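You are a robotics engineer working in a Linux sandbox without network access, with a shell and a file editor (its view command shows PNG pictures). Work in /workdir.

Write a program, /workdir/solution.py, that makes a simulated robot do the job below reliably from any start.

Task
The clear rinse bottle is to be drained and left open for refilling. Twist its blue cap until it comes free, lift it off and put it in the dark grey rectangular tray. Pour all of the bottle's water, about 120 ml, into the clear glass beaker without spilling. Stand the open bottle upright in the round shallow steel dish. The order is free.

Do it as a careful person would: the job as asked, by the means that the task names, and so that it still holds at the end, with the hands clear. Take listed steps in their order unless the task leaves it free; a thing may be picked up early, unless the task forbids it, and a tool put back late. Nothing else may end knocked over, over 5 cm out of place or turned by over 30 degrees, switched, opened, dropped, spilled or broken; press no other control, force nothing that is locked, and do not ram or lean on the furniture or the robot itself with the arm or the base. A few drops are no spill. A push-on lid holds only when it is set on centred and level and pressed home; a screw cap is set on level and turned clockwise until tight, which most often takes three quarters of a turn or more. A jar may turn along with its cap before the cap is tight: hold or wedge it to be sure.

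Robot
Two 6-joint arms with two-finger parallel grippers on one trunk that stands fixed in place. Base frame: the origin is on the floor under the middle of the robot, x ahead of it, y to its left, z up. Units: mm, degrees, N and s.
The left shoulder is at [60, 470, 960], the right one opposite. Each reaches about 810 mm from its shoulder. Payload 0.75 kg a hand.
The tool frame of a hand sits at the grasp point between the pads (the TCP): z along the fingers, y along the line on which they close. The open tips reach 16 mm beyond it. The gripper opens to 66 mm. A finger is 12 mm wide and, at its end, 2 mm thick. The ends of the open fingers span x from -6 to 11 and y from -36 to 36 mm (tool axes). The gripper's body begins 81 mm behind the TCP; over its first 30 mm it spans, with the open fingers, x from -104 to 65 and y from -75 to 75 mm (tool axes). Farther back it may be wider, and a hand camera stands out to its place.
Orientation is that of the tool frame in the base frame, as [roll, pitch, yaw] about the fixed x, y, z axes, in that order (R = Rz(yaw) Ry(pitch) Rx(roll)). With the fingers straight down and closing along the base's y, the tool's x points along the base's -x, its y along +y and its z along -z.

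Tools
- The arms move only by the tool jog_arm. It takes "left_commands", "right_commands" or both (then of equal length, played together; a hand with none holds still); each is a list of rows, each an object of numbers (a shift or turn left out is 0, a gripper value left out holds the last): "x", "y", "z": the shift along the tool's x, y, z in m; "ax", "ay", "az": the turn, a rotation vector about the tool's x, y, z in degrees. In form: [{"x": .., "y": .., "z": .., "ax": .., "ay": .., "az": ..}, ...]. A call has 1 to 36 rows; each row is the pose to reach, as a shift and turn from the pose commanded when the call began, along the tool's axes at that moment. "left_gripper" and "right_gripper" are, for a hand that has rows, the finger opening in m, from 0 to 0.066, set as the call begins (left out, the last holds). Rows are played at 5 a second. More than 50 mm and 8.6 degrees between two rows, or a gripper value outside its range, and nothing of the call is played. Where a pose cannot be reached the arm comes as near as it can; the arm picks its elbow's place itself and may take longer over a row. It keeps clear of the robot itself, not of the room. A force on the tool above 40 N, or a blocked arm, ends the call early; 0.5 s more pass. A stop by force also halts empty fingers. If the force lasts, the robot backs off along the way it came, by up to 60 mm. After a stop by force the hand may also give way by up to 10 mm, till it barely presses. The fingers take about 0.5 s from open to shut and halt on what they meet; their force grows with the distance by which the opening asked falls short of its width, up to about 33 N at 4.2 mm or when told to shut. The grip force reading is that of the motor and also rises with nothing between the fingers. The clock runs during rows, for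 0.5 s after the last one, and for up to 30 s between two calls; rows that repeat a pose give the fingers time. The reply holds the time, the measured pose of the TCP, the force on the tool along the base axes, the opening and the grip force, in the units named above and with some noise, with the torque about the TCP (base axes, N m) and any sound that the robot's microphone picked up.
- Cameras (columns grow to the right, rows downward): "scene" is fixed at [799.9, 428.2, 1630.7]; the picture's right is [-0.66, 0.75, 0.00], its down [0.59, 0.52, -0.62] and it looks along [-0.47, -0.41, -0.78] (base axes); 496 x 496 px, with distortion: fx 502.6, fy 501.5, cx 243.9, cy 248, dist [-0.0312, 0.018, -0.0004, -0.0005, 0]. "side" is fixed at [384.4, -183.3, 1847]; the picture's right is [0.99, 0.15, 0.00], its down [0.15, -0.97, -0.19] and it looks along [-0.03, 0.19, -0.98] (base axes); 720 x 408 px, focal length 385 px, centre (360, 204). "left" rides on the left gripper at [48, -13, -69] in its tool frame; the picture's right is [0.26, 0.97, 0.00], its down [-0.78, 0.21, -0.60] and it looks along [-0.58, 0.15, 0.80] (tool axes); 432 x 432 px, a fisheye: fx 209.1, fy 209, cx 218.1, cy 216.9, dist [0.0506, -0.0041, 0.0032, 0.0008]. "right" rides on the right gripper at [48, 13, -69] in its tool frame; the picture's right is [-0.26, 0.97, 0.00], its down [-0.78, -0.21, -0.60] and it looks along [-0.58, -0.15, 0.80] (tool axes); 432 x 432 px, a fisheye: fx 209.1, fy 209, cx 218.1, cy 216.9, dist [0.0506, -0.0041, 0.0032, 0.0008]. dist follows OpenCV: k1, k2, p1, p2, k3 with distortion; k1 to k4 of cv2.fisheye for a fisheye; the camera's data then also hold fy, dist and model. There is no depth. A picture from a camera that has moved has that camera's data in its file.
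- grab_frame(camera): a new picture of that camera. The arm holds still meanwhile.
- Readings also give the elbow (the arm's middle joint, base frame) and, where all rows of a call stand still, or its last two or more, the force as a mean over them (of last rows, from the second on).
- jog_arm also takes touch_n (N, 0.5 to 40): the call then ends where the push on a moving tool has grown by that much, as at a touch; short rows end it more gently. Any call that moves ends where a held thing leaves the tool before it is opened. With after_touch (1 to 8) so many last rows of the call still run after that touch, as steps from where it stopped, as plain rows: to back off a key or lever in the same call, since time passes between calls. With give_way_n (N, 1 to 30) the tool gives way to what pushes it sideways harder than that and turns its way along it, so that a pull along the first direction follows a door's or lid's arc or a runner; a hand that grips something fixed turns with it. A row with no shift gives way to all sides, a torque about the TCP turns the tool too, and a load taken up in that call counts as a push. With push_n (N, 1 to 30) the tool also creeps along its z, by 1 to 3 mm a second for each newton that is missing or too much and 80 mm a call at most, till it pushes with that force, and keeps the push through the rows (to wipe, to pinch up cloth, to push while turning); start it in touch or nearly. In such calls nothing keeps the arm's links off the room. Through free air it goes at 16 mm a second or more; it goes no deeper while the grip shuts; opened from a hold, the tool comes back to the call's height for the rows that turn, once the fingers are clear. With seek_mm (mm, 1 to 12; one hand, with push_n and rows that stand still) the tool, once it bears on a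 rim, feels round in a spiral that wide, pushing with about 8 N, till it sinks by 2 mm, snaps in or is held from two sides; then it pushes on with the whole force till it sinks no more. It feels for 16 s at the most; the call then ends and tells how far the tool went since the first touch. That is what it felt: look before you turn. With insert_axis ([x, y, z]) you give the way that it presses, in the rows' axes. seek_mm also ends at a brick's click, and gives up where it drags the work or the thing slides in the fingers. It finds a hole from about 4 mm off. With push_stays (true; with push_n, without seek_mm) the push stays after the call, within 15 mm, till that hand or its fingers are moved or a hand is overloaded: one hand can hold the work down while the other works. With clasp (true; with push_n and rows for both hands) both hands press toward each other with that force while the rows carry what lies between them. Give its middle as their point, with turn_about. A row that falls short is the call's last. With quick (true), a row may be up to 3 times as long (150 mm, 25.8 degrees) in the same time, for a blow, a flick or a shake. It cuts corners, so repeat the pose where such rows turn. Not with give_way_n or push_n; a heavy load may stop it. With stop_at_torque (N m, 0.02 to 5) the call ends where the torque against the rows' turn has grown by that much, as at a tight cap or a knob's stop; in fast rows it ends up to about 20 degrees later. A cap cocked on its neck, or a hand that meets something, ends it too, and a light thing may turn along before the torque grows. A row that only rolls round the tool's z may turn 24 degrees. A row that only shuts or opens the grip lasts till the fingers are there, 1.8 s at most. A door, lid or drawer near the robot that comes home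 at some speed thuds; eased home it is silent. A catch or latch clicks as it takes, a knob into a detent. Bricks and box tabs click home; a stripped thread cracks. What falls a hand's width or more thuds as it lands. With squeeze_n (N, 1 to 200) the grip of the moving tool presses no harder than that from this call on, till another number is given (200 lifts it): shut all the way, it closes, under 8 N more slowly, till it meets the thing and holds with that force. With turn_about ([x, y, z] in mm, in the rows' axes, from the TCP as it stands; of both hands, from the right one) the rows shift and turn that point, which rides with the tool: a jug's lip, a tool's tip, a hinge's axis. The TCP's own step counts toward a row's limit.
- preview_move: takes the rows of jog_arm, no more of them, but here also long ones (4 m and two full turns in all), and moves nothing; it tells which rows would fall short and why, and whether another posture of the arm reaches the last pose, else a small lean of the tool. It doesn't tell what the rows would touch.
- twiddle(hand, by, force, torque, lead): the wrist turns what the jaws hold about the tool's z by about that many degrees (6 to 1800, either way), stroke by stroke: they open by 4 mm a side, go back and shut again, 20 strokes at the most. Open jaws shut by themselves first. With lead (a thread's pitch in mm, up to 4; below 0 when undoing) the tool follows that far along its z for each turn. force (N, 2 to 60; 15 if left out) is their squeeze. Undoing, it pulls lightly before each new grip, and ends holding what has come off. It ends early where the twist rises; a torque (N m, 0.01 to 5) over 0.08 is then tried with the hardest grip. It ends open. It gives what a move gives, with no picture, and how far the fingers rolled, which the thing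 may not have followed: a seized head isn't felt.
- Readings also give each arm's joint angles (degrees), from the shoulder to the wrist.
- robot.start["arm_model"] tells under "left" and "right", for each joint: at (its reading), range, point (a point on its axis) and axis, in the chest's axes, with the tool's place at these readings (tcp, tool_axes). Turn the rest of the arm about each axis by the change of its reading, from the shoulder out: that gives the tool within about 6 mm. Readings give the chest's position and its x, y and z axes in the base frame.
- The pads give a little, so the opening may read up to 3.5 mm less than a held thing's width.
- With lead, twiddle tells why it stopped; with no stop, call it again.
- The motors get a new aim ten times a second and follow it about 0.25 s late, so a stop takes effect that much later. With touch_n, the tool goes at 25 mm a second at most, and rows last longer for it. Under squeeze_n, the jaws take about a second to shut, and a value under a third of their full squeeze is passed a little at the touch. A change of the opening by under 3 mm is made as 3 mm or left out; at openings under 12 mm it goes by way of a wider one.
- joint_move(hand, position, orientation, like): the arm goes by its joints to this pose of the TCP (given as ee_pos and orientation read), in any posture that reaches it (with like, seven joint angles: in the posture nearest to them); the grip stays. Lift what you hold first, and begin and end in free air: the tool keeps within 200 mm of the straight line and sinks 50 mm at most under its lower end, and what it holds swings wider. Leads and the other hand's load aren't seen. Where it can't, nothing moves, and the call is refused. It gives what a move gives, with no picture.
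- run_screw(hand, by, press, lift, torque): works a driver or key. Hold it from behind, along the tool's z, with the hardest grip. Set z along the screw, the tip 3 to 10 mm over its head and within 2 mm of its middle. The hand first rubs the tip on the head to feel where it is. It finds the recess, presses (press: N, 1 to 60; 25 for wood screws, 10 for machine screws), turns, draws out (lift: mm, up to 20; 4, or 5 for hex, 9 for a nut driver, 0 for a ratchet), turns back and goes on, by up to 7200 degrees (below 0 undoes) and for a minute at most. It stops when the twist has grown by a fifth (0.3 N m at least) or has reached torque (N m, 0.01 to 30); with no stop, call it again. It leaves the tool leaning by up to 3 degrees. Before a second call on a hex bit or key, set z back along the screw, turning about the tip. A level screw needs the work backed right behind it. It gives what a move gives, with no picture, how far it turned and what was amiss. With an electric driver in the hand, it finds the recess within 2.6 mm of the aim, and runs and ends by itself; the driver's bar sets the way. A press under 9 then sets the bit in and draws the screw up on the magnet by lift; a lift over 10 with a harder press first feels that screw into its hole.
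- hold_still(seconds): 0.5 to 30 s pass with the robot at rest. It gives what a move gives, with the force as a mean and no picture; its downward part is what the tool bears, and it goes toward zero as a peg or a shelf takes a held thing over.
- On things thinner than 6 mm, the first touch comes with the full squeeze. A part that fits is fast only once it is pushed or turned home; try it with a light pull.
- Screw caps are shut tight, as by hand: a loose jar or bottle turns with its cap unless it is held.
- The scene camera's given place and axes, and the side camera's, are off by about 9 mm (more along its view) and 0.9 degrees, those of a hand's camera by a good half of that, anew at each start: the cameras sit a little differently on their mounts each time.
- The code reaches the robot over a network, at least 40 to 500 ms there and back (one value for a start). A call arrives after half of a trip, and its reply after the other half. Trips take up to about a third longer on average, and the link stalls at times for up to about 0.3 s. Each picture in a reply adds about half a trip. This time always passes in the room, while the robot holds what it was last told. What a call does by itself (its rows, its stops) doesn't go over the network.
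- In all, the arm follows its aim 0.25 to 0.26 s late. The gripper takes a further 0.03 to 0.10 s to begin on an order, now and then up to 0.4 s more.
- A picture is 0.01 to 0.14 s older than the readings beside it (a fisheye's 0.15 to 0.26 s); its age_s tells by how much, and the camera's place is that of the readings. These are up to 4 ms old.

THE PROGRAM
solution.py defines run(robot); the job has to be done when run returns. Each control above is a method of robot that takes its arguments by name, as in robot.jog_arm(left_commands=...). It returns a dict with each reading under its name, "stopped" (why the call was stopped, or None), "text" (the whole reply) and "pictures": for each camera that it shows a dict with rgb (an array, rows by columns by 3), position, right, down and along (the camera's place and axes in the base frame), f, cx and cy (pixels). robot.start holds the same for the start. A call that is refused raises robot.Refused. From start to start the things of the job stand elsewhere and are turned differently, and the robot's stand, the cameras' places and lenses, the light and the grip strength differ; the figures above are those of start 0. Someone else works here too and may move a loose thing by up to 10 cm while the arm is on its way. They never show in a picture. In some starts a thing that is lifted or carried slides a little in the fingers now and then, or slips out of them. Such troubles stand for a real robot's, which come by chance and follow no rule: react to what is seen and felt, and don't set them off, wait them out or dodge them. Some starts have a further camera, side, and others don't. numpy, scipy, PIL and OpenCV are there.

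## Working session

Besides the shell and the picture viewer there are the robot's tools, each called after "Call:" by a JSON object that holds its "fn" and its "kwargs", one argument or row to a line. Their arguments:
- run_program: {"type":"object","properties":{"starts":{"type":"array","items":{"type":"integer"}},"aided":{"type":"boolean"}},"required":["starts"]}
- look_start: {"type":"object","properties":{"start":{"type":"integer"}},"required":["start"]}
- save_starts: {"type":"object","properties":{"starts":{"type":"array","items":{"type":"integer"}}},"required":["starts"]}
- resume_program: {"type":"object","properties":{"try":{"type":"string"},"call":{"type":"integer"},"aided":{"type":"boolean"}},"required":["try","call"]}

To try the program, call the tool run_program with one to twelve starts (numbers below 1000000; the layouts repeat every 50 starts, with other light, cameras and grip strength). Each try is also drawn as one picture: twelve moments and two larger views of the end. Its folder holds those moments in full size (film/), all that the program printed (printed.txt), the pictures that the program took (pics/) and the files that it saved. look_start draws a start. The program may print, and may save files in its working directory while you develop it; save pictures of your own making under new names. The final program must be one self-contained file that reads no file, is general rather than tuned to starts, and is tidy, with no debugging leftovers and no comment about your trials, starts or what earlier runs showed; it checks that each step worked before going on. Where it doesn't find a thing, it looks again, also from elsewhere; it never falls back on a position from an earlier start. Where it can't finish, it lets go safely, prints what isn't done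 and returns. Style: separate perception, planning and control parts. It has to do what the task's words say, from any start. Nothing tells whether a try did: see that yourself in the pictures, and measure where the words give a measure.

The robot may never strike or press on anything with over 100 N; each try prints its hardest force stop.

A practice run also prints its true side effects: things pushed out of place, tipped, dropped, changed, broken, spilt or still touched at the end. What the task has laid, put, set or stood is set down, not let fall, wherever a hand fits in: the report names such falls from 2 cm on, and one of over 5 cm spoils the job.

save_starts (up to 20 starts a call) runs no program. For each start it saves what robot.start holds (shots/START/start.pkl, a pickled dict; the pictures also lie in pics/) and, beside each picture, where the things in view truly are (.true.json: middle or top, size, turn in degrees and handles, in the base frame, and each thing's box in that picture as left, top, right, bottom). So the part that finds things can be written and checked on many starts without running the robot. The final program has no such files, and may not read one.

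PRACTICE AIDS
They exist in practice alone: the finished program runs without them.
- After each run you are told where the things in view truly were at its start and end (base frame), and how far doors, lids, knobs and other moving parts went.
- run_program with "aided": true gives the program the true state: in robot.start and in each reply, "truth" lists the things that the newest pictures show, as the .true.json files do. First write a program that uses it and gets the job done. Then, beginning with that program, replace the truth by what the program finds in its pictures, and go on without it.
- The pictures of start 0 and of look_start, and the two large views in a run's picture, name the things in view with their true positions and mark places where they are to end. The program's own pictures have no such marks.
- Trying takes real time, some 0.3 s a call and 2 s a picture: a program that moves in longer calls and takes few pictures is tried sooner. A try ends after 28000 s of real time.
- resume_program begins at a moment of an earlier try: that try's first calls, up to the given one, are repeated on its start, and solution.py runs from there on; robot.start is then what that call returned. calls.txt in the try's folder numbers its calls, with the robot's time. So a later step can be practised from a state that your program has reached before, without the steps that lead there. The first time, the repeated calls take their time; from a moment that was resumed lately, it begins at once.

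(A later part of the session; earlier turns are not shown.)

Call:
{"fn": "run_program", "kwargs": {
  "starts": [90,92,93,94,95,96,97,98,99,21,22,27],
  "aided": true
}}

```text
start 90: the program ran to its end; ended at 292 s after 126 calls; force stops 0; side effects: none; picture: runs/031_start90/film.png
truly, at the start (base frame, mm): lab bottle middle [386.0, 160.0, 848.0], turned 37.0 degrees; cap middle [386.0, 160.0, 909.0], turned 37.0 degrees; cap tray top [366.0, -339.0, 784.0], turned -85.0 degrees; lab beaker middle [343.0, -27.0, 827.0], turned -178.0 degrees; nut dish top [389.0, 388.0, 794.0], turned -120.0 degrees; steel parts dish middle [389.0, 388.0, 801.0], turned -120.0 degrees; felt wiping block middle [540.0, 290.0, 789.0], turned -80.0 degrees; nut driver middle [530.0, -200.0, 795.0], turned -82.0 degrees; cap tray middle [366.0, -339.0, 792.0], turned -85.0 degrees; index card middle [560.0, 20.0, 781.0], turned -87.0 degrees; right bench drawer middle [379.0, -200.0, 673.0], slid to 0.0 (shut 0.0, open 340.0); suspension bush middle [550.0, 410.0, 800.0], turned -90.0 degrees
truly, at the end (base frame, mm): lab bottle middle [394.0, 388.0, 862.0], turned 96.0 degrees; cap middle [370.0, -339.0, 797.0], turned 8.0 degrees; cap tray top [366.0, -339.0, 784.0], turned -85.0 degrees; lab beaker middle [343.0, -27.0, 827.0], turned -178.0 degrees; nut dish top [389.0, 388.0, 794.0], turned -120.0 degrees; steel parts dish middle [389.0, 388.0, 801.0], turned -120.0 degrees; suspension bush middle [550.0, 410.0, 800.0], turned -90.0 degrees; cap tray middle [366.0, -339.0, 792.0], turned -85.0 degrees; suspension bush middle [550.0, 475.0, 800.0], turned -90.0 degrees; felt wiping block middle [540.0, 290.0, 789.0], turned -80.0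 degrees; suspension bush middle [550.0, 540.0, 800.0], turned -90.0 degrees; nut driver middle [530.0, -200.0, 795.0], turned -82.0 degrees; scan button middle [560.0, -495.0, 819.0], slid to -0.0 (shut 0.0, open 3.0); barcode scanner middle [560.0, -470.0, 798.0], turned -90.0 degrees; parts scale tare button middle [694.0, 405.0, 799.0], slid to -0.0 (shut 0.0, open 2.0); torch middle [660.0, -200.0, 802.0], turned -96.0 degrees
truly, parts that move: right bench drawer slides from 0 (shut) to 340 (open) mm: 0 at the start, 0 to 0 on the way, 0 at the end; scan button slides from 0 (shut) to 3 (open) mm: -0 at the start, -0 to -0 on the way, -0 at the end; parts scale tare button slides from 0 (shut) to 2 (open) mm: -0 at the start, -0 to -0 on the way, -0 at the end; left bench drawer slides from 0 (shut) to 340 (open) mm: 0 at the start, 0 to 0 on the way, 0 at the end
Done: the cap is in the tray, the water in the beaker and the open bottle in the dish.

start 92: the program ran to its end; ended at 301 s after 127 calls; force stops 0; side effects: none; picture: runs/031_start92/film.png
truly, at the start (base frame, mm): lab bottle middle [482.0, 81.0, 848.0], turned 34.0 degrees; cap middle [482.0, 81.0, 909.0], turned 34.0 degrees; cap tray top [428.0, -234.0, 784.0], turned 167.0 degrees; lab beaker middle [516.0, -28.0, 827.0], turned 16.0 degrees; nut dish top [401.0, 282.0, 794.0], turned 157.0 degrees; steel parts dish middle [401.0, 282.0, 801.0], turned 157.0 degrees; cap tray middle [428.0, -234.0, 792.0], turned 167.0 degrees; felt wiping block middle [640.0, 240.0, 789.0], turned -80.0 degrees
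truly, at the end (base frame, mm): lab bottle middle [394.0, 281.0, 862.0], turned 36.0 degrees; cap middle [429.0, -233.0, 797.0], turned 18.0 degrees; cap tray top [428.0, -234.0, 784.0], turned 167.0 degrees; lab beaker middle [516.0, -28.0, 827.0], turned 16.0 degrees; nut dish top [401.0, 282.0, 794.0], turned 157.0 degrees; steel parts dish middle [401.0, 282.0, 801.0], turned 157.0 degrees; cap tray middle [428.0, -234.0, 792.0], turned 167.0 degrees; felt wiping block middle [640.0, 240.0, 789.0], turned -80.0 degrees; suspension bush middle [650.0, 360.0, 800.0], turned -90.0 degrees; nut driver middle [630.0, -250.0, 795.0], turned -82.0 degrees; suspension bush middle [650.0, 425.0, 800.0], turned -90.0 degrees; left bench drawer middle [479.0, 350.0, 673.0], slid to 0.0 (shut 0.0, open 340.0); suspension bush middle [650.0, 490.0, 800.0], turned -90.0 degrees; scan button middle [660.0, -545.0, 819.0], slid to -0.0 (shut 0.0, open 3.0); right bench drawer middle [479.0, -250.0, 673.0], slid to 0.0 (shut 0.0, open 340.0); barcode scanner middle [660.0, -520.0, 798.0], turned -90.0 degrees
truly, parts that move: scan button slides from 0 (shut) to 3 (open) mm: -0 at the start, -0 to -0 on the way, -0 at the end; right bench drawer slides from 0 (shut) to 340 (open) mm: 0 at the start, 0 to 0 on the way, 0 at the end; left bench drawer slides from 0 (shut) to 340 (open) mm: 0 at the start, 0 to 0 on the way, 0 at the end
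Done: the cap is in the tray, the water in the beaker and the open bottle in the dish.

start 93: the program ran to its end; ended at 304 s after 126 calls; force stops 0; side effects: none; picture: runs/031_start93/film.png
truly, at the start (base frame, mm): lab bottle middle [466.0, 173.0, 848.0], turned 143.0 degrees; cap middle [466.0, 173.0, 909.0], turned 143.0 degrees; cap tray top [474.0, -356.0, 784.0], turned 94.0 degrees; lab beaker middle [481.0, -34.0, 827.0], turned 22.0 degrees; nut dish top [422.0, 382.0, 794.0], turned 80.0 degrees; steel parts dish middle [422.0, 382.0, 801.0], turned 80.0 degrees
truly, at the end (base frame, mm): lab bottle middle [429.0, 380.0, 862.0], turned 165.0 degrees; cap middle [476.0, -356.0, 797.0], turned 106.0 degrees; cap tray top [474.0, -356.0, 784.0], turned 94.0 degrees; lab beaker middle [481.0, -34.0, 827.0], turned 22.0 degrees; nut dish top [422.0, 382.0, 794.0], turned 80.0 degrees; steel parts dish middle [422.0, 382.0, 801.0], turned 80.0 degrees; cap tray middle [474.0, -356.0, 792.0], turned 94.0 degrees; suspension bush middle [650.0, 410.0, 800.0], turned -90.0 degrees; suspension bush middle [650.0, 475.0, 800.0], turned -90.0 degrees; felt wiping block middle [640.0, 290.0, 789.0], turned -80.0 degrees; suspension bush middle [650.0, 540.0, 800.0], turned -90.0 degrees; left bench drawer middle [479.0, 400.0, 673.0], slid to 0.0 (shut 0.0, open 340.0); nut driver middle [630.0, -200.0, 795.0], turned -82.0 degrees; scan button middle [660.0, -495.0, 819.0], slid to -0.0 (shut 0.0, open 3.0); barcode scanner middle [660.0, -469.0, 798.0], turned -90.0 degrees
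truly, parts that move: scan button slides from 0 (shut) to 3 (open) mm: -0 at the start, -0 to -0 on the way, -0 at the end; right bench drawer slides from 0 (shut) to 340 (open) mm: 0 at the start, 0 to 0 on the way, 0 at the end; left bench drawer slides from 0 (shut) to 340 (open) mm: 0 at the start, 0 to 0 on the way, 0 at the end; parts scale tare button slides from 0 (shut) to 2 (open) mm: -0 at the start, -0 to -0 on the way, -0 at the end
Done: the cap is in the tray, the water in the beaker and the open bottle in the dish.

start 94: the program ran to its end; ended at 299 s after 129 calls; force stops 0; side effects: none; picture: runs/031_start94/film.png
truly, at the start (base frame, mm): lab bottle middle [543.0, 140.0, 848.0], turned 99.0 degrees; cap middle [543.0, 140.0, 909.0], turned 99.0 degrees; cap tray top [379.0, -348.0, 784.0], turned 92.0 degrees; lab beaker middle [453.0, 27.0, 827.0], turned -122.0 degrees; nut dish top [402.0, 359.0, 794.0], turned -49.0 degrees; steel parts dish middle [402.0, 359.0, 801.0], turned -49.0 degrees; cap tray middle [379.0, -348.0, 792.0], turned 92.0 degrees
truly, at the end (base frame, mm): lab bottle middle [409.0, 362.0, 862.0], turned 136.0 degrees; cap middle [382.0, -348.0, 797.0], turned 65.0 degrees; cap tray top [379.0, -348.0, 784.0], turned 92.0 degrees; lab beaker middle [453.0, 27.0, 827.0], turned -122.0 degrees; nut dish top [402.0, 359.0, 794.0], turned -49.0 degrees; steel parts dish middle [402.0, 359.0, 801.0], turned -49.0 degrees; cap tray middle [379.0, -348.0, 792.0], turned 92.0 degrees; suspension bush middle [650.0, 410.0, 800.0], turned -90.0 degrees; felt wiping block middle [640.0, 290.0, 789.0], turned -80.0 degrees; suspension bush middle [650.0, 475.0, 800.0], turned -90.0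 degrees; left bench drawer middle [479.0, 400.0, 673.0], slid to 0.0 (shut 0.0, open 340.0); suspension bush middle [650.0, 540.0, 800.0], turned -90.0 degrees; nut driver middle [630.0, -200.0, 795.0], turned -82.0 degrees; scan button middle [660.0, -495.0, 819.0], slid to -0.0 (shut 0.0, open 3.0); barcode scanner middle [660.0, -470.0, 798.0], turned -90.0 degrees
truly, parts that move: scan button slides from 0 (shut) to 3 (open) mm: -0 at the start, -0 to -0 on the way, -0 at the end; right bench drawer slides from 0 (shut) to 340 (open) mm: 0 at the start, 0 to 0 on the way, 0 at the end; left bench drawer slides from 0 (shut) to 340 (open) mm: 0 at the start, 0 to 0 on the way, 0 at the end; parts scale tare button slides from 0 (shut) to 2 (open) mm: -0 at the start, -0 to -0 on the way, -0 at the end
Done: the cap is in the tray, the water in the beaker and the open bottle in the dish.

start 95: the program ran to its end; ended at 394 s after 168 calls; force stops 0; side effects: none; picture: runs/031_start95/film.png
truly, at the start (base frame, mm): lab bottle middle [418.0, 71.0, 848.0], turned 138.0 degrees; cap middle [418.0, 71.0, 909.0], turned 138.0 degrees; cap tray top [329.0, -316.0, 784.0], turned -111.0 degrees; lab beaker middle [313.0, -95.0, 827.0], turned -34.0 degrees; nut dish top [324.0, 234.0, 794.0], turned -178.0 degrees; steel parts dish middle [324.0, 234.0, 801.0], turned -178.0 degrees; cap tray middle [329.0, -316.0, 792.0], turned -111.0 degrees; index card middle [560.0, -80.0, 781.0], turned -87.0 degrees; felt wiping block middle [540.0, 190.0, 789.0], turned -80.0 degrees; nut driver middle [530.0, -300.0, 795.0], turned -82.0 degrees
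truly, at the end (base frame, mm): lab bottle middle [325.0, 231.0, 862.0], turned 37.0 degrees; cap middle [330.0, -317.0, 797.0], turned 130.0 degrees; cap tray top [329.0, -316.0, 784.0], turned -111.0 degrees; lab beaker middle [313.0, -95.0, 827.0], turned -34.0 degrees; nut dish top [321.0, 235.0, 794.0], turned -177.0 degrees; steel parts dish middle [321.0, 235.0, 801.0], turned -177.0 degrees; cap tray middle [329.0, -316.0, 792.0], turned -111.0 degrees; nut driver middle [530.0, -300.0, 795.0], turned -82.0 degrees; felt wiping block middle [540.0, 190.0, 789.0], turned -80.0 degrees; suspension bush middle [550.0, 310.0, 800.0], turned -90.0 degrees; suspension bush middle [550.0, 375.0, 800.0], turned -90.0 degrees; torch middle [660.0, -300.0, 802.0], turned -96.0 degrees; left bench drawer middle [379.0, 300.0, 673.0], slid to 0.0 (shut 0.0, open 340.0); suspension bush middle [550.0, 440.0, 800.0], turned -90.0 degrees; scan button middle [560.0, -595.0, 819.0], slid to -0.0 (shut 0.0, open 3.0); barcode scanner middle [560.0, -569.0, 798.0], turned -90.0 degrees
truly, parts that move: scan button slides from 0 (shut) to 3 (open) mm: -0 at the start, -0 to -0 on the way, -0 at the end; right bench drawer slides from 0 (shut) to 340 (open) mm: 0 at the start, 0 to 0 on the way, 0 at the end; press lever turns from 0 (shut) to 110 (open) degrees: -0 at the start, -0 to -0 on the way, -0 at the end; left bench drawer slides from 0 (shut) to 340 (open) mm: 0 at the start, 0 to 0 on the way, 0 at the end; parts scale tare button slides from 0 (shut) to 2 (open) mm: -0 at the start, -0 to -0 on the way, -0 at the end; press ram slides from 0 (shut) to 58 (open) mm: -0 at the start, -0 to -0 on the way, -0 at the end
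stand_bottle: joint_move was refused: it found no way there; nothing moved
Done: the cap is in the tray, the water in the beaker and the open bottle in the dish.

start 96: the program ran to its end; ended at 285 s after 124 calls; force stops 0; side effects: none; picture: runs/031_start96/film.png
truly, at the start (base frame, mm): lab bottle middle [319.0, 47.0, 848.0], turned 108.0 degrees; cap middle [319.0, 47.0, 909.0], turned 108.0 degrees; cap tray top [345.0, -377.0, 784.0], turned -13.0 degrees; lab beaker middle [342.0, -87.0, 827.0], turned -8.0 degrees; nut dish top [309.0, 241.0, 794.0], turned -106.0 degrees; steel parts dish middle [309.0, 241.0, 801.0], turned -106.0 degrees; cap tray middle [345.0, -377.0, 792.0], turned -13.0 degrees; nut driver middle [530.0, -300.0, 795.0], turned -82.0 degrees; index card middle [560.0, -80.0, 781.0], turned -87.0 degrees; felt wiping block middle [540.0, 190.0, 789.0], turned -80.0 degrees; right bench drawer middle [379.0, -300.0, 673.0], slid to 0.0 (shut 0.0, open 340.0); suspension bush middle [550.0, 310.0, 800.0], turned -90.0 degrees
truly, at the end (base frame, mm): lab bottle middle [310.0, 241.0, 862.0], turned 93.0 degrees; cap middle [346.0, -377.0, 797.0], turned 94.0 degrees; cap tray top [345.0, -377.0, 784.0], turned -13.0 degrees; lab beaker middle [342.0, -87.0, 827.0], turned -8.0 degrees; nut dish top [309.0, 241.0, 794.0], turned -106.0 degrees; steel parts dish middle [309.0, 241.0, 801.0], turned -106.0 degrees; cap tray middle [345.0, -377.0, 792.0], turned -13.0 degrees; nut driver middle [530.0, -300.0, 795.0], turned -82.0 degrees; suspension bush middle [550.0, 310.0, 800.0], turned -90.0 degrees; felt wiping block middle [540.0, 190.0, 789.0], turned -80.0 degrees; suspension bush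 middle [550.0, 375.0, 800.0], turned -90.0 degrees; left bench drawer middle [379.0, 300.0, 673.0], slid to 0.0 (shut 0.0, open 340.0); torch middle [660.0, -300.0, 802.0], turned -96.0 degrees; suspension bush middle [550.0, 440.0, 800.0], turned -90.0 degrees; scan button middle [560.0, -595.0, 819.0], slid to -0.0 (shut 0.0, open 3.0); barcode scanner middle [560.0, -570.0, 798.0], turned -90.0 degrees
truly, parts that move: right bench drawer slides from 0 (shut) to 340 (open) mm: 0 at the start, 0 to 0 on the way, 0 at the end; scan button slides from 0 (shut) to 3 (open) mm: -0 at the start, -0 to -0 on the way, -0 at the end; parts scale tare button slides from 0 (shut) to 2 (open) mm: -0 at the start, -0 to -0 on the way, -0 at the end; left bench drawer slides from 0 (shut) to 340 (open) mm: 0 at the start, 0 to 0 on the way, 0 at the end; press lever turns from 0 (shut) to 110 (open) degrees: -0 at the start, -0 to -0 on the way, -0 at the end
Done: the cap is in the tray, the water in the beaker and the open bottle in the dish.

start 97: the program ran to its end; ended at 275 s after 121 calls; force stops 0; side effects: none; picture: runs/031_start97/film.png
truly, at the start (base frame, mm): lab bottle middle [299.0, 131.0, 848.0], turned -174.0 degrees; cap middle [299.0, 131.0, 909.0], turned -174.0 degrees; cap tray top [359.0, -380.0, 784.0], turned 80.0 degrees; lab beaker middle [463.0, 46.0, 827.0], turned -92.0 degrees; nut dish top [358.0, 279.0, 794.0], turned -112.0 degrees; steel parts dish middle [358.0, 279.0, 801.0], turned -112.0 degrees; felt wiping block middle [540.0, 240.0, 789.0], turned -80.0 degrees; index card middle [560.0, -30.0, 781.0], turned -87.0 degrees; suspension bush middle [550.0, 360.0, 800.0], turned -90.0 degrees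; nut driver middle [530.0, -250.0, 795.0], turned -82.0 degrees; cap tray middle [359.0, -380.0, 792.0], turned 80.0 degrees; suspension bush middle [550.0, 425.0, 800.0], turned -90.0 degrees
truly, at the end (base frame, mm): lab bottle middle [361.0, 280.0, 862.0], turned -172.0 degrees; cap middle [360.0, -382.0, 797.0], turned -178.0 degrees; cap tray top [359.0, -380.0, 784.0], turned 80.0 degrees; lab beaker middle [463.0, 46.0, 827.0], turned -92.0 degrees; nut dish top [358.0, 279.0, 794.0], turned -112.0 degrees; steel parts dish middle [358.0, 279.0, 801.0], turned -112.0 degrees; cap tray middle [359.0, -380.0, 792.0], turned 80.0 degrees; felt wiping block middle [540.0, 240.0, 789.0], turned -80.0 degrees; suspension bush middle [550.0, 360.0, 800.0], turned -90.0 degrees; nut driver middle [530.0, -250.0, 795.0], turned -82.0 degrees; suspension bush middle [550.0, 425.0, 800.0], turned -90.0 degrees; suspension bush middle [550.0, 490.0, 800.0], turned -90.0 degrees; scan button middle [560.0, -545.0, 819.0], slid to -0.0 (shut 0.0, open 3.0); left bench drawer middle [379.0, 350.0, 673.0], slid to 0.0 (shut 0.0, open 340.0); torch middle [660.0, -250.0, 802.0], turned -96.0 degrees; barcode scanner middle [560.0, -520.0, 798.0], turned -90.0 degrees
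truly, parts that move: right bench drawer slides from 0 (shut) to 340 (open) mm: 0 at the start, 0 to 0 on the way, 0 at the end; scan button slides from 0 (shut) to 3 (open) mm: -0 at the start, -0 to -0 on the way, -0 at the end; left bench drawer slides from 0 (shut) to 340 (open) mm: 0 at the start, 0 to 0 on the way, 0 at the end; press lever turns from 0 (shut) to 110 (open) degrees: -0 at the start, -0 to -0 on the way, -0 at the end; parts scale tare button slides from 0 (shut) to 2 (open) mm: -0 at the start, -0 to -0 on the way, -0 at the end
Done: the cap is in the tray, the water in the beaker and the open bottle in the dish.

start 98: the program ran to its end; ended at 304 s after 128 calls; force stops 0; side effects: none; picture: runs/031_start98/film.png
truly, at the start (base frame, mm): lab bottle middle [455.0, 139.0, 848.0], turned -105.0 degrees; cap middle [455.0, 139.0, 909.0], turned -105.0 degrees; cap tray top [333.0, -275.0, 784.0], turned -103.0 degrees; lab beaker middle [415.0, 25.0, 827.0], turned 46.0 degrees; nut dish top [437.0, 302.0, 794.0], turned 32.0 degrees; steel parts dish middle [437.0, 302.0, 801.0], turned 32.0 degrees; felt wiping block middle [590.0, 290.0, 789.0], turned -80.0 degrees; cap tray middle [333.0, -275.0, 792.0], turned -103.0 degrees; suspension bush middle [600.0, 410.0, 800.0], turned -90.0 degrees; suspension bush middle [600.0, 475.0, 800.0], turned -90.0 degrees; left bench drawer middle [429.0, 400.0, 673.0], slid to 0.0 (shut 0.0, open 340.0); suspension bush middle [600.0, 540.0, 800.0], turned -90.0 degrees; nut driver middle [580.0, -200.0, 795.0], turned -82.0 degrees
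truly, at the end (base frame, mm): lab bottle middle [442.0, 298.0, 862.0], turned -89.0 degrees; cap middle [336.0, -274.0, 797.0], turned -122.0 degrees; cap tray top [333.0, -275.0, 784.0], turned -103.0 degrees; lab beaker middle [415.0, 25.0, 827.0], turned 46.0 degrees; nut dish top [437.0, 302.0, 794.0], turned 32.0 degrees; steel parts dish middle [437.0, 302.0, 801.0], turned 32.0 degrees; felt wiping block middle [590.0, 290.0, 789.0], turned -80.0 degrees; cap tray middle [333.0, -275.0, 792.0], turned -103.0 degrees; suspension bush middle [600.0, 410.0, 800.0], turned -90.0 degrees; suspension bush middle [600.0, 475.0, 800.0], turned -90.0 degrees; nut driver middle [580.0, -200.0, 795.0], turned -82.0 degrees; suspension bush middle [600.0, 540.0, 800.0], turned -90.0 degrees; scan button middle [610.0, -495.0, 819.0], slid to -0.0 (shut 0.0, open 3.0); barcode scanner middle [610.0, -470.0, 798.0], turned -90.0 degrees; parts scale tare button middle [744.0, 405.0, 799.0], slid to -0.0 (shut 0.0, open 2.0); index card middle [610.0, 20.0, 781.0], turned -87.0 degrees
truly, parts that move: left bench drawer slides from 0 (shut) to 340 (open) mm: 0 at the start, 0 to 0 on the way, 0 at the end; scan button slides from 0 (shut) to 3 (open) mm: -0 at the start, -0 to -0 on the way, -0 at the end; right bench drawer slides from 0 (shut) to 340 (open) mm: 0 at the start, 0 to 0 on the way, 0 at the end; parts scale tare button slides from 0 (shut) to 2 (open) mm: -0 at the start, -0 to -0 on the way, -0 at the end
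Done: the cap is in the tray, the water in the beaker and the open bottle in the dish.

start 99: the program ran to its end; ended at 320 s after 130 calls; force stops 0; side effects: none; picture: runs/031_start99/film.png
truly, at the start (base frame, mm): lab bottle middle [345.0, 61.0, 848.0], turned -42.0 degrees; cap middle [345.0, 61.0, 909.0], turned -42.0 degrees; cap tray top [319.0, -219.0, 784.0], turned -11.0 degrees; lab beaker middle [277.0, -63.0, 827.0], turned 5.0 degrees; nut dish top [292.0, 268.0, 794.0], turned 161.0 degrees; cap tray middle [319.0, -219.0, 792.0], turned -11.0 degrees; steel parts dish middle [292.0, 268.0, 801.0], turned 161.0 degrees; nut driver middle [530.0, -200.0, 795.0], turned -82.0 degrees; index card middle [560.0, 20.0, 781.0], turned -87.0 degrees; felt wiping block middle [540.0, 290.0, 789.0], turned -80.0 degrees; right bench drawer middle [379.0, -200.0, 673.0], slid to 0.0 (shut 0.0, open 340.0)
truly, at the end (base frame, mm): lab bottle middle [296.0, 258.0, 862.0], turned -74.0 degrees; cap middle [321.0, -216.0, 797.0], turned -28.0 degrees; cap tray top [319.0, -219.0, 784.0], turned -11.0 degrees; lab beaker middle [277.0, -63.0, 827.0], turned 5.0 degrees; nut dish top [292.0, 268.0, 794.0], turned 161.0 degrees; steel parts dish middle [292.0, 268.0, 801.0], turned 161.0 degrees; cap tray middle [319.0, -219.0, 792.0], turned -11.0 degrees; nut driver middle [530.0, -200.0, 795.0], turned -82.0 degrees; scan button middle [560.0, -495.0, 819.0], slid to -0.0 (shut 0.0, open 3.0); felt wiping block middle [540.0, 290.0, 789.0], turned -80.0 degrees; barcode scanner middle [560.0, -469.0, 798.0], turned -90.0 degrees; suspension bush middle [550.0, 410.0, 800.0], turned -90.0 degrees; torch middle [660.0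, -200.0, 802.0], turned -96.0 degrees; left bench drawer middle [379.0, 400.0, 673.0], slid to 0.0 (shut 0.0, open 340.0); suspension bush middle [550.0, 475.0, 800.0], turned -90.0 degrees; right bench drawer middle [379.0, -200.0, 673.0], slid to 0.0 (shut 0.0, open 340.0)
truly, parts that move: right bench drawer slides from 0 (shut) to 340 (open) mm: 0 at the start, 0 to 0 on the way, 0 at the end; scan button slides from 0 (shut) to 3 (open) mm: -0 at the start, -0 to -0 on the way, -0 at the end; left bench drawer slides from 0 (shut) to 340 (open) mm: 0 at the start, 0 to 0 on the way, 0 at the end
Done: the cap is in the tray, the water in the beaker and the open bottle in the dish.

start 21: the program ran to its end; ended at 553 s after 239 calls; force stops 0; side effects: none; picture: runs/031_start21/film.png
truly, at the start (base frame, mm): lab bottle middle [431.0, 61.0, 848.0], turned 107.0 degrees; cap middle [431.0, 61.0, 909.0], turned 107.0 degrees; cap tray top [355.0, -370.0, 784.0], turned -104.0 degrees; lab beaker middle [448.0, -75.0, 827.0], turned 135.0 degrees; nut dish top [428.0, 342.0, 794.0], turned 178.0 degrees; steel parts dish middle [428.0, 342.0, 801.0], turned 178.0 degrees; cap tray middle [355.0, -370.0, 792.0], turned -104.0 degrees
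truly, at the end (base frame, mm): lab bottle middle [431.0, 338.0, 862.0], turned 151.0 degrees; cap middle [358.0, -370.0, 797.0], turned 95.0 degrees; cap tray top [355.0, -370.0, 784.0], turned -104.0 degrees; lab beaker middle [488.0, -143.0, 827.0], turned 159.0 degrees; nut dish top [428.0, 342.0, 794.0], turned 178.0 degrees; cap tray middle [355.0, -370.0, 792.0], turned -104.0 degrees; steel parts dish middle [428.0, 342.0, 801.0], turned 178.0 degrees; nut driver middle [580.0, -250.0, 795.0], turned -82.0 degrees; suspension bush middle [600.0, 360.0, 800.0], turned -90.0 degrees; felt wiping block middle [590.0, 240.0, 789.0], turned -80.0 degrees; suspension bush middle [600.0, 425.0, 800.0], turned -90.0 degrees; scan button middle [610.0, -545.0, 819.0], slid to -0.0 (shut 0.0, open 3.0); suspension bush middle [600.0, 490.0, 800.0], turned -90.0 degrees; barcode scanner middle [610.0, -520.0, 798.0], turned -90.0 degrees; torch middle [710.0, -250.0, 802.0], turned -96.0 degrees; right bench drawer middle [429.0, -250.0, 673.0], slid to 0.0 (shut 0.0, open 340.0)
truly, parts that move: scan button slides from 0 (shut) to 3 (open) mm: -0 at the start, -0 to -0 on the way, -0 at the end; right bench drawer slides from 0 (shut) to 340 (open) mm: 0 at the start, 0 to 0 on the way, 0 at the end; left bench drawer slides from 0 (shut) to 340 (open) mm: 0 at the start, 0 to 0 on the way, 0 at the end; parts scale tare button slides from 0 (shut) to 2 (open) mm: -0 at the start, -0 to -0 on the way, -0 at the end
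take_bottle: the left arm was stopped in row 5 (left hand): the held thing left the tool
take_bottle: the bottle has slipped out of the hand
pour: the beaker is not where it was
Done: the cap is in the tray, the water in the beaker and the open bottle in the dish.

start 22: the program ran to its end; ended at 318 s after 140 calls; force stops 0; side effects: none; picture: runs/031_start22/film.png
truly, at the start (base frame, mm): lab bottle middle [527.0, 49.0, 848.0], turned 4.0 degrees; cap middle [527.0, 49.0, 909.0], turned 4.0 degrees; cap tray top [431.0, -202.0, 784.0], turned 154.0 degrees; lab beaker middle [515.0, -38.0, 827.0], turned -90.0 degrees; nut dish top [518.0, 458.0, 794.0], turned 79.0 degrees; cap tray middle [431.0, -202.0, 792.0], turned 154.0 degrees
truly, at the end (base frame, mm): lab bottle middle [523.0, 463.0, 862.0], turned 98.0 degrees; cap middle [432.0, -199.0, 797.0], turned 39.0 degrees; cap tray top [431.0, -202.0, 784.0], turned 154.0 degrees; lab beaker middle [515.0, -38.0, 827.0], turned -90.0 degrees; nut dish top [518.0, 458.0, 794.0], turned 79.0 degrees; steel parts dish middle [518.0, 458.0, 801.0], turned 79.0 degrees; suspension bush middle [650.0, 475.0, 800.0], turned -90.0 degrees; suspension bush middle [650.0, 410.0, 800.0], turned -90.0 degrees; suspension bush middle [650.0, 540.0, 800.0], turned -90.0 degrees; cap tray middle [431.0, -202.0, 792.0], turned 154.0 degrees; felt wiping block middle [640.0, 290.0, 789.0], turned -80.0 degrees; left bench drawer middle [479.0, 400.0, 673.0], slid to 0.0 (shut 0.0, open 340.0); press lever middle [822.0, 655.0, 1139.0], turned to -0.0 degrees (shut 0.0, open 110.0); nut driver middle [630.0, -200.0, 795.0], turned -82.0 degrees; parts scale tare button middle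 [794.0, 405.0, 799.0], slid to -0.0 (shut 0.0, open 2.0); press ram middle [810.0, 700.0, 985.0], slid to -0.0 (shut 0.0, open 58.0)
truly, parts that move: right bench drawer slides from 0 (shut) to 340 (open) mm: 0 at the start, 0 to 0 on the way, 0 at the end; left bench drawer slides from 0 (shut) to 340 (open) mm: 0 at the start, 0 to 0 on the way, 0 at the end; scan button slides from 0 (shut) to 3 (open) mm: -0 at the start, -0 to -0 on the way, -0 at the end; parts scale tare button slides from 0 (shut) to 2 (open) mm: -0 at the start, -0 to -0 on the way, -0 at the end; press ram slides from 0 (shut) to 58 (open) mm: -0 at the start, -0 to -0 on the way, -0 at the end; press lever turns from 0 (shut) to 110 (open) degrees: -0 at the start, -0 to -0 on the way, -0 at the end
Done: the cap is in the tray, the water in the beaker and the open bottle in the dish.

start 27: the program ran to its end; ended at 319 s after 120 calls; force stops 0; side effects: none; picture: runs/031_start27/film.png
truly, at the start (base frame, mm): lab bottle middle [336.0, 153.0, 848.0], turned 123.0 degrees; cap middle [336.0, 153.0, 909.0], turned 123.0 degrees; cap tray top [322.0, -294.0, 784.0], turned 93.0 degrees; lab beaker middle [347.0, 6.0, 827.0], turned -31.0 degrees; nut dish top [399.0, 395.0, 794.0], turned 139.0 degrees; steel parts dish middle [399.0, 395.0, 801.0], turned 139.0 degrees; felt wiping block middle [590.0, 290.0, 789.0], turned -80.0 degrees; cap tray middle [322.0, -294.0, 792.0], turned 93.0 degrees; suspension bush middle [600.0, 410.0, 800.0], turned -90.0 degrees; left bench drawer middle [429.0, 400.0, 673.0], slid to 0.0 (shut 0.0, open 340.0); suspension bush middle [600.0, 475.0, 800.0], turned -90.0 degrees
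truly, at the end (base frame, mm): lab bottle middle [403.0, 389.0, 862.0], turned 127.0 degrees; cap middle [326.0, -294.0, 797.0], turned 108.0 degrees; cap tray top [322.0, -294.0, 784.0], turned 93.0 degrees; lab beaker middle [347.0, 6.0, 827.0], turned -31.0 degrees; nut dish top [399.0, 395.0, 794.0], turned 139.0 degrees; steel parts dish middle [399.0, 395.0, 801.0], turned 139.0 degrees; cap tray middle [322.0, -294.0, 792.0], turned 93.0 degrees; suspension bush middle [600.0, 410.0, 800.0], turned -90.0 degrees; suspension bush middle [600.0, 475.0, 800.0], turned -90.0 degrees; felt wiping block middle [590.0, 290.0, 789.0], turned -80.0 degrees; suspension bush middle [600.0, 540.0, 800.0], turned -90.0 degrees; nut driver middle [580.0, -200.0, 795.0], turned -82.0 degrees; scan button middle [610.0, -495.0, 819.0], slid to -0.0 (shut 0.0, open 3.0); left bench drawer middle [429.0, 400.0, 673.0], slid to 0.0 (shut 0.0, open 340.0); barcode scanner middle [610.0, -469.0, 798.0], turned -90.0 degrees; parts scale tare button middle [744.0, 405.0, 799.0], slid to -0.0 (shut 0.0, open 2.0)
truly, parts that move: left bench drawer slides from 0 (shut) to 340 (open) mm: 0 at the start, 0 to 0 on the way, 0 at the end; scan button slides from 0 (shut) to 3 (open) mm: -0 at the start, -0 to -0 on the way, -0 at the end; parts scale tare button slides from 0 (shut) to 2 (open) mm: -0 at the start, -0 to -0 on the way, -0 at the end; right bench drawer slides from 0 (shut) to 340 (open) mm: 0 at the start, 0 to 0 on the way, 0 at the end
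Done: the cap is in the tray, the water in the beaker and the open bottle in the dish.
```

```bash
cd /workdir && grep -h "refit\|STEP" runs/031_start90/log.txt | sed 's/  */ /g' | cut -c1-140 | head -8; echo == 21; grep "STEP\|PRINT\|TRUTH\|LIP.*tilt \(6\|9\|13\)" runs/031_start21/log.txt | sed 's/  */ /g' | cut -c1-150; echo == 95; awk '/STEP stand_bottle/{f=1} f' runs/031_start95/log.txt | sed 's/  */ /g' | cut -c1-200 | head -50
```

```text
STEP survey 0 0.0
STEP take_bottle 20 30.3
STEP unscrew 36 59.6
 refit capped bottle q1.00 miss [-4. -1.2 -0. ] left over [-1.3 -0.5 0.2] mouth [-51.9 -0. -33.6] slid 0.0 room 5.7
 refit capped bottle q1.00 miss [1.2 0.2 1. ] left over [0.2 0.1 0.1] mouth [-51.2 0. -32.9] slid 0.0 room 5.4
STEP stow_cap 75 163.2
STEP pour 91 195.3
 refit open bottle q0.77 miss [-8.3 -5.1 -2. ] left over [-5.7 -3.9 -0.2] mouth [-53.2 -0. -34.5] slid 0.0 room 6.5
== 21
STEP survey 0 0.0
STEP take_bottle 18 27.5
 TRUTH 32 lab bottle table [431. 61. 848.] -> left [ 12.8 0.4 -14.5] tilt 0 w 62.6 66.1
 TRUTH 33 lab bottle left [ 12.8 0.4 -14.5] -> left [52.9 0. -8.8] tilt 1 w 38.5 66.1
 TRUTH 33 lab beaker table [448. -75. 827.] -> table [ 491. -136. 827.] tilt 0 w 38.5 66.1
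PRINT 34 take_bottle: the left arm was stopped in row 5 (left hand): the held thing left the tool
STEP recover 34 56.4
 TRUTH 39 lab bottle left [52.9 0. -8.8] -> table [423. 51. 848.] tilt 0 w 65.5 66.1
STEP take_bottle 41 71.8
 TRUTH 56 lab bottle table [423. 51. 848.] -> left [ 13.5 0.4 -14.7] tilt 0 w 61.9 66.1
 TRUTH 57 lab bottle left [ 13.5 0.4 -14.7] -> left [53.9 0. -8.6] tilt 1 w 38.5 66.1
PRINT 57 take_bottle: the bottle has slipped out of the hand
STEP recover 57 106.4
 TRUTH 62 lab bottle left [53.9 0. -8.6] -> table [388. 7. 848.] tilt 0 w 65.5 66.1
STEP take_bottle 64 120.2
 TRUTH 82 lab bottle table [388. 7. 848.] -> left [ 11.2 -0.4 -14.9] tilt 0 w 62.3 66.1
STEP unscrew 83 160.6
 TRUTH 106 cap right [ 4.3 -3.7 10. ] -> right [ 7.5 -0.3 9.6] tilt 2 w 61.9 45.8
STEP stow_cap 121 264.9
STEP pour 137 301.1
PRINT 141 pour: the beaker is not where it was
STEP recover 141 312.8
STEP pour 148 333.8
STEP move_beaker 152 338.9
 TRUTH 159 lab beaker table [ 491. -136. 827.] -> table [ 484. -142. 829.] tilt 3 w 61.9 3.5
 TRUTH 160 lab beaker table [ 484. -142. 829.] -> table [ 486. -142. 846.] tilt 3 w 61.9 3.5
 TRUTH 161 lab beaker table [ 486. -142. 846.] -> table [449. -89. 848.] tilt 3 w 61.9 3.5
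 TRUTH 162 lab beaker table [449. -89. 848.] -> table [448. -90. 837.] tilt 4 w 61.9 3.5
 TRUTH 163 lab beaker table [448. -90. 837.] -> table [449. -91. 840.] tilt 4 w 61.9 3.5
 TRUTH 164 lab beaker table [449. -91. 840.] -> table [450. -90. 831.] tilt 3 w 61.9 3.5
 TRUTH 166 lab beaker table [450. -90. 831.] -> table [448. -91. 827.] tilt 0 w 61.9 32.5
STEP pour 175 387.6
 TRUTH 180 lab bottle left [ 11.2 -0.4 -14.9] -> left [ 15.3 0.5 -16.9] tilt 62 w 61.2 66.1
 LIP 181 tilt 63 62 fwd/side/up [-16.1 -3.2 52.1] mouth err [-5.9 -0.9 2.8]
 LIP 183 tilt 67 66 fwd/side/up [-11.1 -1.8 50.5] mouth err [-5. 1. 2.]
 LIP 186 tilt 91 90 fwd/side/up [-8.7 -3.6 42. ] mouth err [-2.2 4.4 1.3]
 TRUTH 188 lab bottle left [ 15.3 0.5 -16.9] -> left [ 13.3 -3.3 -18.1] tilt 134 w 61.2 66.1
 LIP 190 tilt 134 134 fwd/side/up [-8.2 -4.9 23.5] mouth err [-4.2 3.1 4.1]
 TRUTH 195 lab bottle left [ 13.3 -3.3 -18.1] -> left [ 13.5 2.2 -17.3] tilt 2 w 61.2 66.1
STEP stand_bottle 196 459.4
 TRUTH 204 lab bottle left [ 13.5 2.2 -17.3] -> left [ 15.7 -0.2 -23.5] tilt 4 w 59.8 66.1
 TRUTH 207 lab bottle left [ 15.7 -0.2 -23.5] -> table [431. 338. 862.] tilt 0 w 66.1 66.1
STEP return_beaker 211 494.9
STEP move_beaker 214 499.5
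 TRUTH 221 lab beaker table [448. -91. 827.] -> table [443. -97. 828.] tilt 0 w 66.1 3.1
 TRUTH 222 lab beaker table [443. -97. 828.] -> table [445. -97. 841.] tilt 2 w 66.1 3.1
 TRUTH 223 lab beaker table [445. -97. 841.] -> table [ 487. -141. 842.] tilt 2 w 66.1 3.1
 TRUTH 224 lab beaker table [ 487. -141. 842.] -> table [ 490. -141. 839.] tilt 2 w 66.1 3.1
 TRUTH 227 lab beaker table [ 490. -141. 839.] -> table [ 487. -143. 829.] tilt 2 w 66.1 3.1
PRINT 239 Done: the cap is in the tray, the water in the beaker and the open bottle in the dish.
== 95
STEP stand_bottle 115 270.6
# 116 jog_arm 277.2 l n28 p[299.8 193.6 975.3] q[22.2 -1.9 0.0 146.8 -69.6 -61.9 31.2] F[3.5 -2.5 -5.0] w61.8 g31.1 
 miss [-1.4 -0.6 1.1] [ 0.2 -0.2 -0.5] at [323.1 206.2 978.2]
# 117 jog_arm 278.9 l n5 p[301.0 191.0 971.6] q[23.0 -1.2 0.0 146.7 -68.4 -61.3 30.9] F[3.4 1.7 -7.8] w61.8 g31.1 
 miss [-1.6 0.5 -2.4] [ 0.3 0.4 -0.1] at [324.1 203.4 974.7]
# 118 jog_arm 282.2 l n13 p[299.4 189.8 912.2] q[23.0 14.5 0.0 148.1 -61.0 -70.3 13.6] F[0.3 -1.6 -0.6] w61.8 g31.2 
 miss [-2.2 0.3 0.6] [ 0.1 -0.4 -0.3] at [323.5 203.2 911.6]
# 119 jog_arm 283.9 l n5 p[300.3 189.8 904.3] q[23.1 16.5 0.0 148.1 -59.8 -71.1 12.2] F[2.4 0.6 -3.3] w61.8 g31.1 
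 miss [-1.2 0.7 -0.8] [0.2 0.1 0.3] at [324.5 203.6 903.2]
# 120 jog_arm 285.6 l n5 p[299.1 189.9 897.6] q[23.1 18.2 0.0 148.0 -59.7 -71.9 11.2] F[-7.1 2.4 -0.5] w61.8 g31.7 
 miss [-2.4 0.5 -0.9] [0.3 0.5 0. ] at [323.2 203.5 896.2]
# 121 jog_arm 287.3 l n5 p[298.9 190.2 890.8] q[23.0 20.1 0.0 147.9 -59.2 -73.0 9.6] F[-2.0 1.5 -4.3] w61.8 g31.2 
 miss [-2.4 1. -0.9] [0.2 0.4 0.1] at [323.3 204. 889.2]
# 122 jog_arm 289.1 l n5 p[300.3 189.5 883.1] q[23.0 22.2 0.0 147.3 -59.0 -73.6 8.5] F[-3.2 0.7 -6.0] w61.8 g31.0 
 miss [-1.3 0.4 -2.4] [ 0.5 0.6 -0.1] at [324.4 203.4 880.6]
# 123 jog_arm 291.0 l n6 p[299.3 190.3 873.3] q[23.0 25.0 0.0 147.2 -58.1 -75.3 6.2] F[-4.7 2.4 -7.1] w61.8 g30.9 
 miss [-2.2 1.1 -2.7] [0.3 0.6 0.1] at [323.5 204.1 870.4]
# 124 jog_arm 292.7 l n5 p[299.8 189.5 873.1] q[23.0 25.6 0.0 146.9 -58.0 -76.1 5.5] F[-6.9 3.4 2.3] w61.8 g30.7 
 miss [-1.2 0.3 1.3] [-0.1 0. 0. ] at [324.5 203.2 870.4]
# 125 jog_arm 294.4 l n5 p[301.2 188.1 873.2] q[23.0 26.4 0.0 146.5 -58.0 -77.0 4.9] F[-6.7 2.5 6.5] w61.8 g30.7 
 miss [-0.3 -0.7 4.7] [-0.7 -0.4 -0.2] at [325.3 202.2 869.8]
# 126 jog_arm 295.7 l n3 p[301.2 188.4 872.3] q[23.0 26.4 0.0 146.4 -58.1 -76.8 4.9] F[-6.3 2.1 5.2] w65.9 g0.1 
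 TRUTH 126 lab bottle left [ 12.2 3.9 -18.5] -> table [325. 224. 862.] tilt 0 w 65.9 65.6
# 127 jog_arm 300.4 l n18 p[300.5 189.4 946.9] q[22.9 5.7 0.0 147.4 -64.9 -65.9 22.7] F[0.3 2.2 -4.2] w65.9 g0.1 
 miss [-1.1 0.1 -0.5] [ 0.1 0.1 -0.4] at [324.4 202.1 948.9]
# 128 jog_arm 304.0 l n14 p[301.5 190.6 1029.7] q[23.1 -12.6 0.0 142.0 -78.7 -56.0 48.8] F[3.0 -3.5 -4.3] w65.9 g0.0 
 miss [-1.7 -0.3 -3.5] [ 0.5 0.5 -0.1] at [ 322.7 201.9 1036.5]
REFUSED joint_move joint_move was refused: it found no way there; nothing moved
PRINT 128 stand_bottle: joint_move was refused: it found no way there; nothing moved
STEP recover 128 304.0
# 129 hold_still 305.9 
# 130 jog_arm 307.2 r n3 p[403.8 -334.0 1101.0] q[22.2 2.2 0.0 79.5 -1.2 97.8 18.1] F[-1.9 -0.9 -0.1] w65.6 g0.0 
# 131 joint_move 308.1 r n0 p[403.8 -334.0 1100.9] q[22.2 2.2 0.0 79.5 -1.2 97.8 18.1] F[-1.9 -0.8 -0.8] w65.6 g0.0 
# 132 jog_arm 309.4 r n3 p[403.8 -334.0 1100.9] q[22.2 2.2 0.0 79.5 -1.2 97.8 18.1] F[-2.3 -1.5 -0.3] w65.6 g0.0 
# 133 jog_arm 310.7 l n3 p[301.8 190.5 1030.8] q[23.0 -12.7 0.0 141.8 -78.9 -56.1 49.0] F[0.3 -1.4 -3.6] w65.9 g0.0 
# 134 joint_move 314.6 l n0 p[406.0 298.4 1101.9] q[28.8 4.1 0.0 77.2 -4.8 96.3 25.9] F[-13.1 7.5 -10.6] w65.9 g0.1 
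STEP take_bottle 134 314.6
# 135 joint_move 315.8 l n0 p[338.6 218.0 1057.7] q[44.6 2.5 0.0 87.6 -4.6 89.1 19.0] F[11.9 -12.5 6.9] w65.9 g0.1 
# 136 grab_frame left 
 seen 136 open bottle [318.3 222.1 928.6] q1.00 shown1.00 sur 2.6 2.7 -> [320.2 222. 916.3] err [-4.8 -2. ]
# 137 joint_move 321.3 l n0 p[225.2 198.9 1067.1] q[96.5 -4.3 0.0 128.7 101.9 -93.7 -54.2] F[1.8 -7.6 1.5] w65.9 g0.0 
# 138 jog_arm 323.6 l n8 p[224.1 196.6 1010.7] q[96.9 3.5 0.0 133.2 102.0 -90.7 -42.9] F[-1.1 -5.5 1.3] w65.9 g0.0 
 miss [-1. -0.1 0.7] [-0.1 0.1 0.2] at [229.8 211.9 996.7]
# 139 grab_frame left 
# 140 jog_arm 326.8 l n10 p[269.0 198.2 977.9] q[87.7 8.3 0.0 135.7 94.3 -83.3 -37.3] F[-1.2 -2.8 -2.6] w65.9 g0.0 
 miss [-0.8 -0.9 -0.9] [0.1 0.1 0.1] at [274.7 216. 965.1]
# 141 grab_frame left 
# 142 jog_arm 329.8 l n9 p[325.1 203.6 967.4] q[76.1 10.4 0.0 135.4 84.8 -76.4 -36.2] F[0.2 3.4 -1.9] w65.9 g0.1 
 miss [ 0.1 0.6 -1. ] [0.3 0.3 0.2] at [330.3 223.6 955. ]
# 143 grab_frame left 
```

```bash
cd /workdir && for r in $(grep -l "slipped out\|held thing left" runs/0[1-3]*/log.txt | grep -v "02[5-9]_\|030_start90"); do echo "== $r"; grep -B4 -A12 -m1 "slipped out\|held thing left" $r | grep "^# .* l n\|TRUTH.*bottle\|PRINT\|hold_still" | sed 's/  */ /g; s/q\[[^]]*\]//; s/NOTE.*/NOTE/' | cut -c1-140; done; sed -n '/^# 56 /,/^# 64 /p' runs/031_start21/log.txt | grep " l n\|hold"| sed 's/  */ /g; s/q\[[^]]*\]//' | cut -c1-250
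```

```text
== runs/016_start8/log.txt
 TRUTH 33 lab bottle table [505. 18. 848.] -> left [ 13.9 0.6 -23.8] tilt 0 w 62.1 66.0
# 34 jog_arm 59.1 l n18 p[521.4 -1.4 972.0]  F[8.2 -10.0 -4.2] w62.1 g33.3 
# 35 jog_arm 63.6 l n19 p[362.0 -149.8 978.6]  F[-3.0 3.5 -1.6] w0.0 g25.7 NOTE
 TRUTH 35 lab bottle left [ 13.9 0.6 -23.8] -> table [ 372. -114. 848.] tilt 0 w 0.0 66.0
# 36 joint_move 64.5 l n0 p[362.4 -149.8 979.1]  F[1.0 2.3 -5.3] w0.0 g26.1 
PRINT 36 unscrew: the left arm was stopped: stopped in row 17 (left hand): the held thing left the tool; the commanded pose is now the measu
# 37 hold_still 66.2 
# 41 jog_arm 71.8 l n3 p[362.5 -150.4 982.8]  F[0.9 -0.1 2.3] w66.0 g0.1 
# 42 jog_arm 74.6 l n10 p[362.1 -149.4 1030.0]  F[3.0 -5.1 -0.3] w66.0 g0.0 
# 43 joint_move 77.6 l n0 p[400.6 303.6 1090.6]  F[10.1 -6.6 0.5] w66.0 g0.1 
== runs/023_start8/log.txt
# 33 jog_arm 60.8 l n17 p[518.6 -0.8 853.5]  F[2.0 -0.7 -0.9] w66.0 g0.1 
# 34 jog_arm 62.4 l n3 p[518.6 -0.7 853.6]  F[0.9 -1.4 0.1] w62.1 g33.2 
 TRUTH 34 lab bottle table [505. 18. 848.] -> left [ 16.2 -0.7 -22.8] tilt 0 w 62.1 66.0
# 35 jog_arm 64.9 l n18 p[519.6 -0.7 898.1]  F[-3.1 3.1 0.1] w38.4 g32.8 NOTE
 TRUTH 35 lab bottle left [ 16.2 -0.7 -22.8] -> left [ 60.7 -1.1 -15.7] tilt 1 w 38.4 66.0
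# 36 joint_move 65.8 l n0 p[519.7 -0.8 898.2]  F[-5.8 6.5 -0.1] w38.4 g33.0 
PRINT 36 take_bottle: the left arm was stopped in row 6 (left hand): the held thing left the tool
# 37 hold_still 67.5 
# 41 jog_arm 72.6 l n3 p[520.7 -1.8 901.9]  F[-2.4 1.1 -3.1] w66.0 g0.1 
 TRUTH 41 lab bottle left [ 60.7 -1.1 -15.7] -> table [504. 19. 848.] tilt 0 w 66.0 66.0
# 42 jog_arm 77.2 l n19 p[522.5 -0.6 1033.3]  F[9.7 -8.5 0.9] w66.0 g0.0 
== runs/024_start19/log.txt
# 32 jog_arm 46.8 l n17 p[394.5 111.4 853.6]  F[-2.4 -0.3 -1.0] w66.0 g0.0 
# 33 jog_arm 48.2 l n3 p[394.7 111.4 853.7]  F[-3.6 -0.2 -0.3] w62.6 g32.6 
 TRUTH 33 lab bottle table [392. 138. 848.] -> left [ 14.5 4.3 -18.5] tilt 0 w 62.6 66.0
# 34 jog_arm 51.1 l n18 p[395.8 111.1 922.7]  F[-2.2 -0.5 -0.6] w40.2 g33.3 NOTE
 TRUTH 34 lab bottle left [ 14.5 4.3 -18.5] -> left [70.9 3.7 -1.7] tilt 1 w 40.2 66.0
# 35 joint_move 51.9 l n0 p[396.2 111.0 923.3]  F[0.3 -0.9 -4.8] w40.2 g33.1 
PRINT 35 take_bottle: the left arm was stopped in row 9 (left hand): the held thing left the tool
# 36 hold_still 53.5 
# 40 jog_arm 58.1 l n3 p[396.4 110.5 924.7]  F[-0.8 0.4 -4.9] w66.0 g0.0 
 TRUTH 40 lab bottle left [70.9 3.7 -1.7] -> table [391. 136. 848.] tilt 0 w 66.0 66.0
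# 41 jog_arm 61.9 l n16 p[399.1 111.3 1037.1]  F[2.1 -0.6 -2.1] w66.0 g0.1 
== runs/024_start21/log.txt
# 32 jog_arm 53.2 l n17 p[449.2 52.5 860.0]  F[4.4 -3.1 -4.5] w66.1 g0.1 
# 33 jog_arm 54.8 l n3 p[449.0 52.3 860.0]  F[1.5 -1.6 0.0] w62.3 g32.8 
 TRUTH 33 lab bottle table [431. 61. 848.] -> left [ 12.2 -0.8 -17.3] tilt 0 w 62.3 66.1
# 34 jog_arm 57.5 l n18 p[449.6 51.1 908.9]  F[-3.0 2.9 0.2] w38.5 g33.1 NOTE
 TRUTH 34 lab bottle left [ 12.2 -0.8 -17.3] -> left [ 61.3 -1.7 -10.5] tilt 1 w 38.5 66.1
# 35 joint_move 58.6 l n0 p[449.7 51.1 909.1]  F[-2.3 1.7 0.0] w38.5 g32.9 
PRINT 35 take_bottle: the left arm was stopped in row 7 (left hand): the held thing left the tool
# 36 hold_still 60.4 
# 40 jog_arm 65.7 l n3 p[450.5 50.6 912.0]  F[0.6 -0.5 -4.0] w66.1 g0.1 
 TRUTH 40 lab bottle left [ 61.3 -1.7 -10.5] -> table [430. 63. 848.] tilt 0 w 66.1 66.1
# 41 jog_arm 70.3 l n19 p[449.3 49.4 1043.8]  F[2.4 -1.8 -1.3] w66.1 g0.0 
== runs/031_start21/log.txt
# 31 jog_arm 51.4 l n17 p[447.9 52.3 861.2]  F[1.6 -1.3 -3.5] w66.1 g0.1 
# 32 jog_arm 52.8 l n3 p[447.9 52.4 861.2]  F[0.6 -2.1 -0.3] w62.6 g33.2 
 TRUTH 32 lab bottle table [431. 61. 848.] -> left [ 12.8 0.4 -14.5] tilt 0 w 62.6 66.1
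# 33 jog_arm 55.3 l n18 p[448.6 50.1 902.2]  F[-3.5 2.0 -0.5] w38.5 g32.4 NOTE
 TRUTH 33 lab bottle left [ 12.8 0.4 -14.5] -> left [52.9 0. -8.8] tilt 1 w 38.5 66.1
# 34 joint_move 56.4 l n0 p[448.7 50.1 902.6]  F[-1.5 1.4 0.2] w38.5 g32.7 
PRINT 34 take_bottle: the left arm was stopped in row 5 (left hand): the held thing left the tool
# 35 hold_still 58.3 
# 39 jog_arm 63.7 l n3 p[449.4 49.9 904.4]  F[0.0 -0.2 -6.4] w65.5 g0.0 
 TRUTH 39 lab bottle left [52.9 0. -8.8] -> table [423. 51. 848.] tilt 0 w 65.5 66.1
# 40 jog_arm 68.5 l n20 p[448.3 47.8 1043.4]  F[0.9 -2.3 -2.5] w65.5 g0.1 
# 56 jog_arm 102.0 l n3 p[439.6 41.0 862.0]  F[-2.7 2.1 0.9] w61.9 g33.1 
# 57 jog_arm 106.4 l n18 p[438.0 38.4 986.5]  F[2.1 -5.7 -3.0] w38.5 g33.0 
# 58 hold_still 108.4 
# 62 jog_arm 113.8 l n3 p[439.1 39.8 986.9]  F[2.0 -1.3 -5.9] w65.5 g0.0 
# 63 jog_arm 116.9 l n11 p[437.9 38.2 1042.3]  F[-1.3 1.6 -4.5] w65.5 g0.0 
# 64 joint_move 120.2 l n0 p[403.0 292.1 1091.6]  F[-1.5 -0.6 -8.7] w65.5 g0.1 
```

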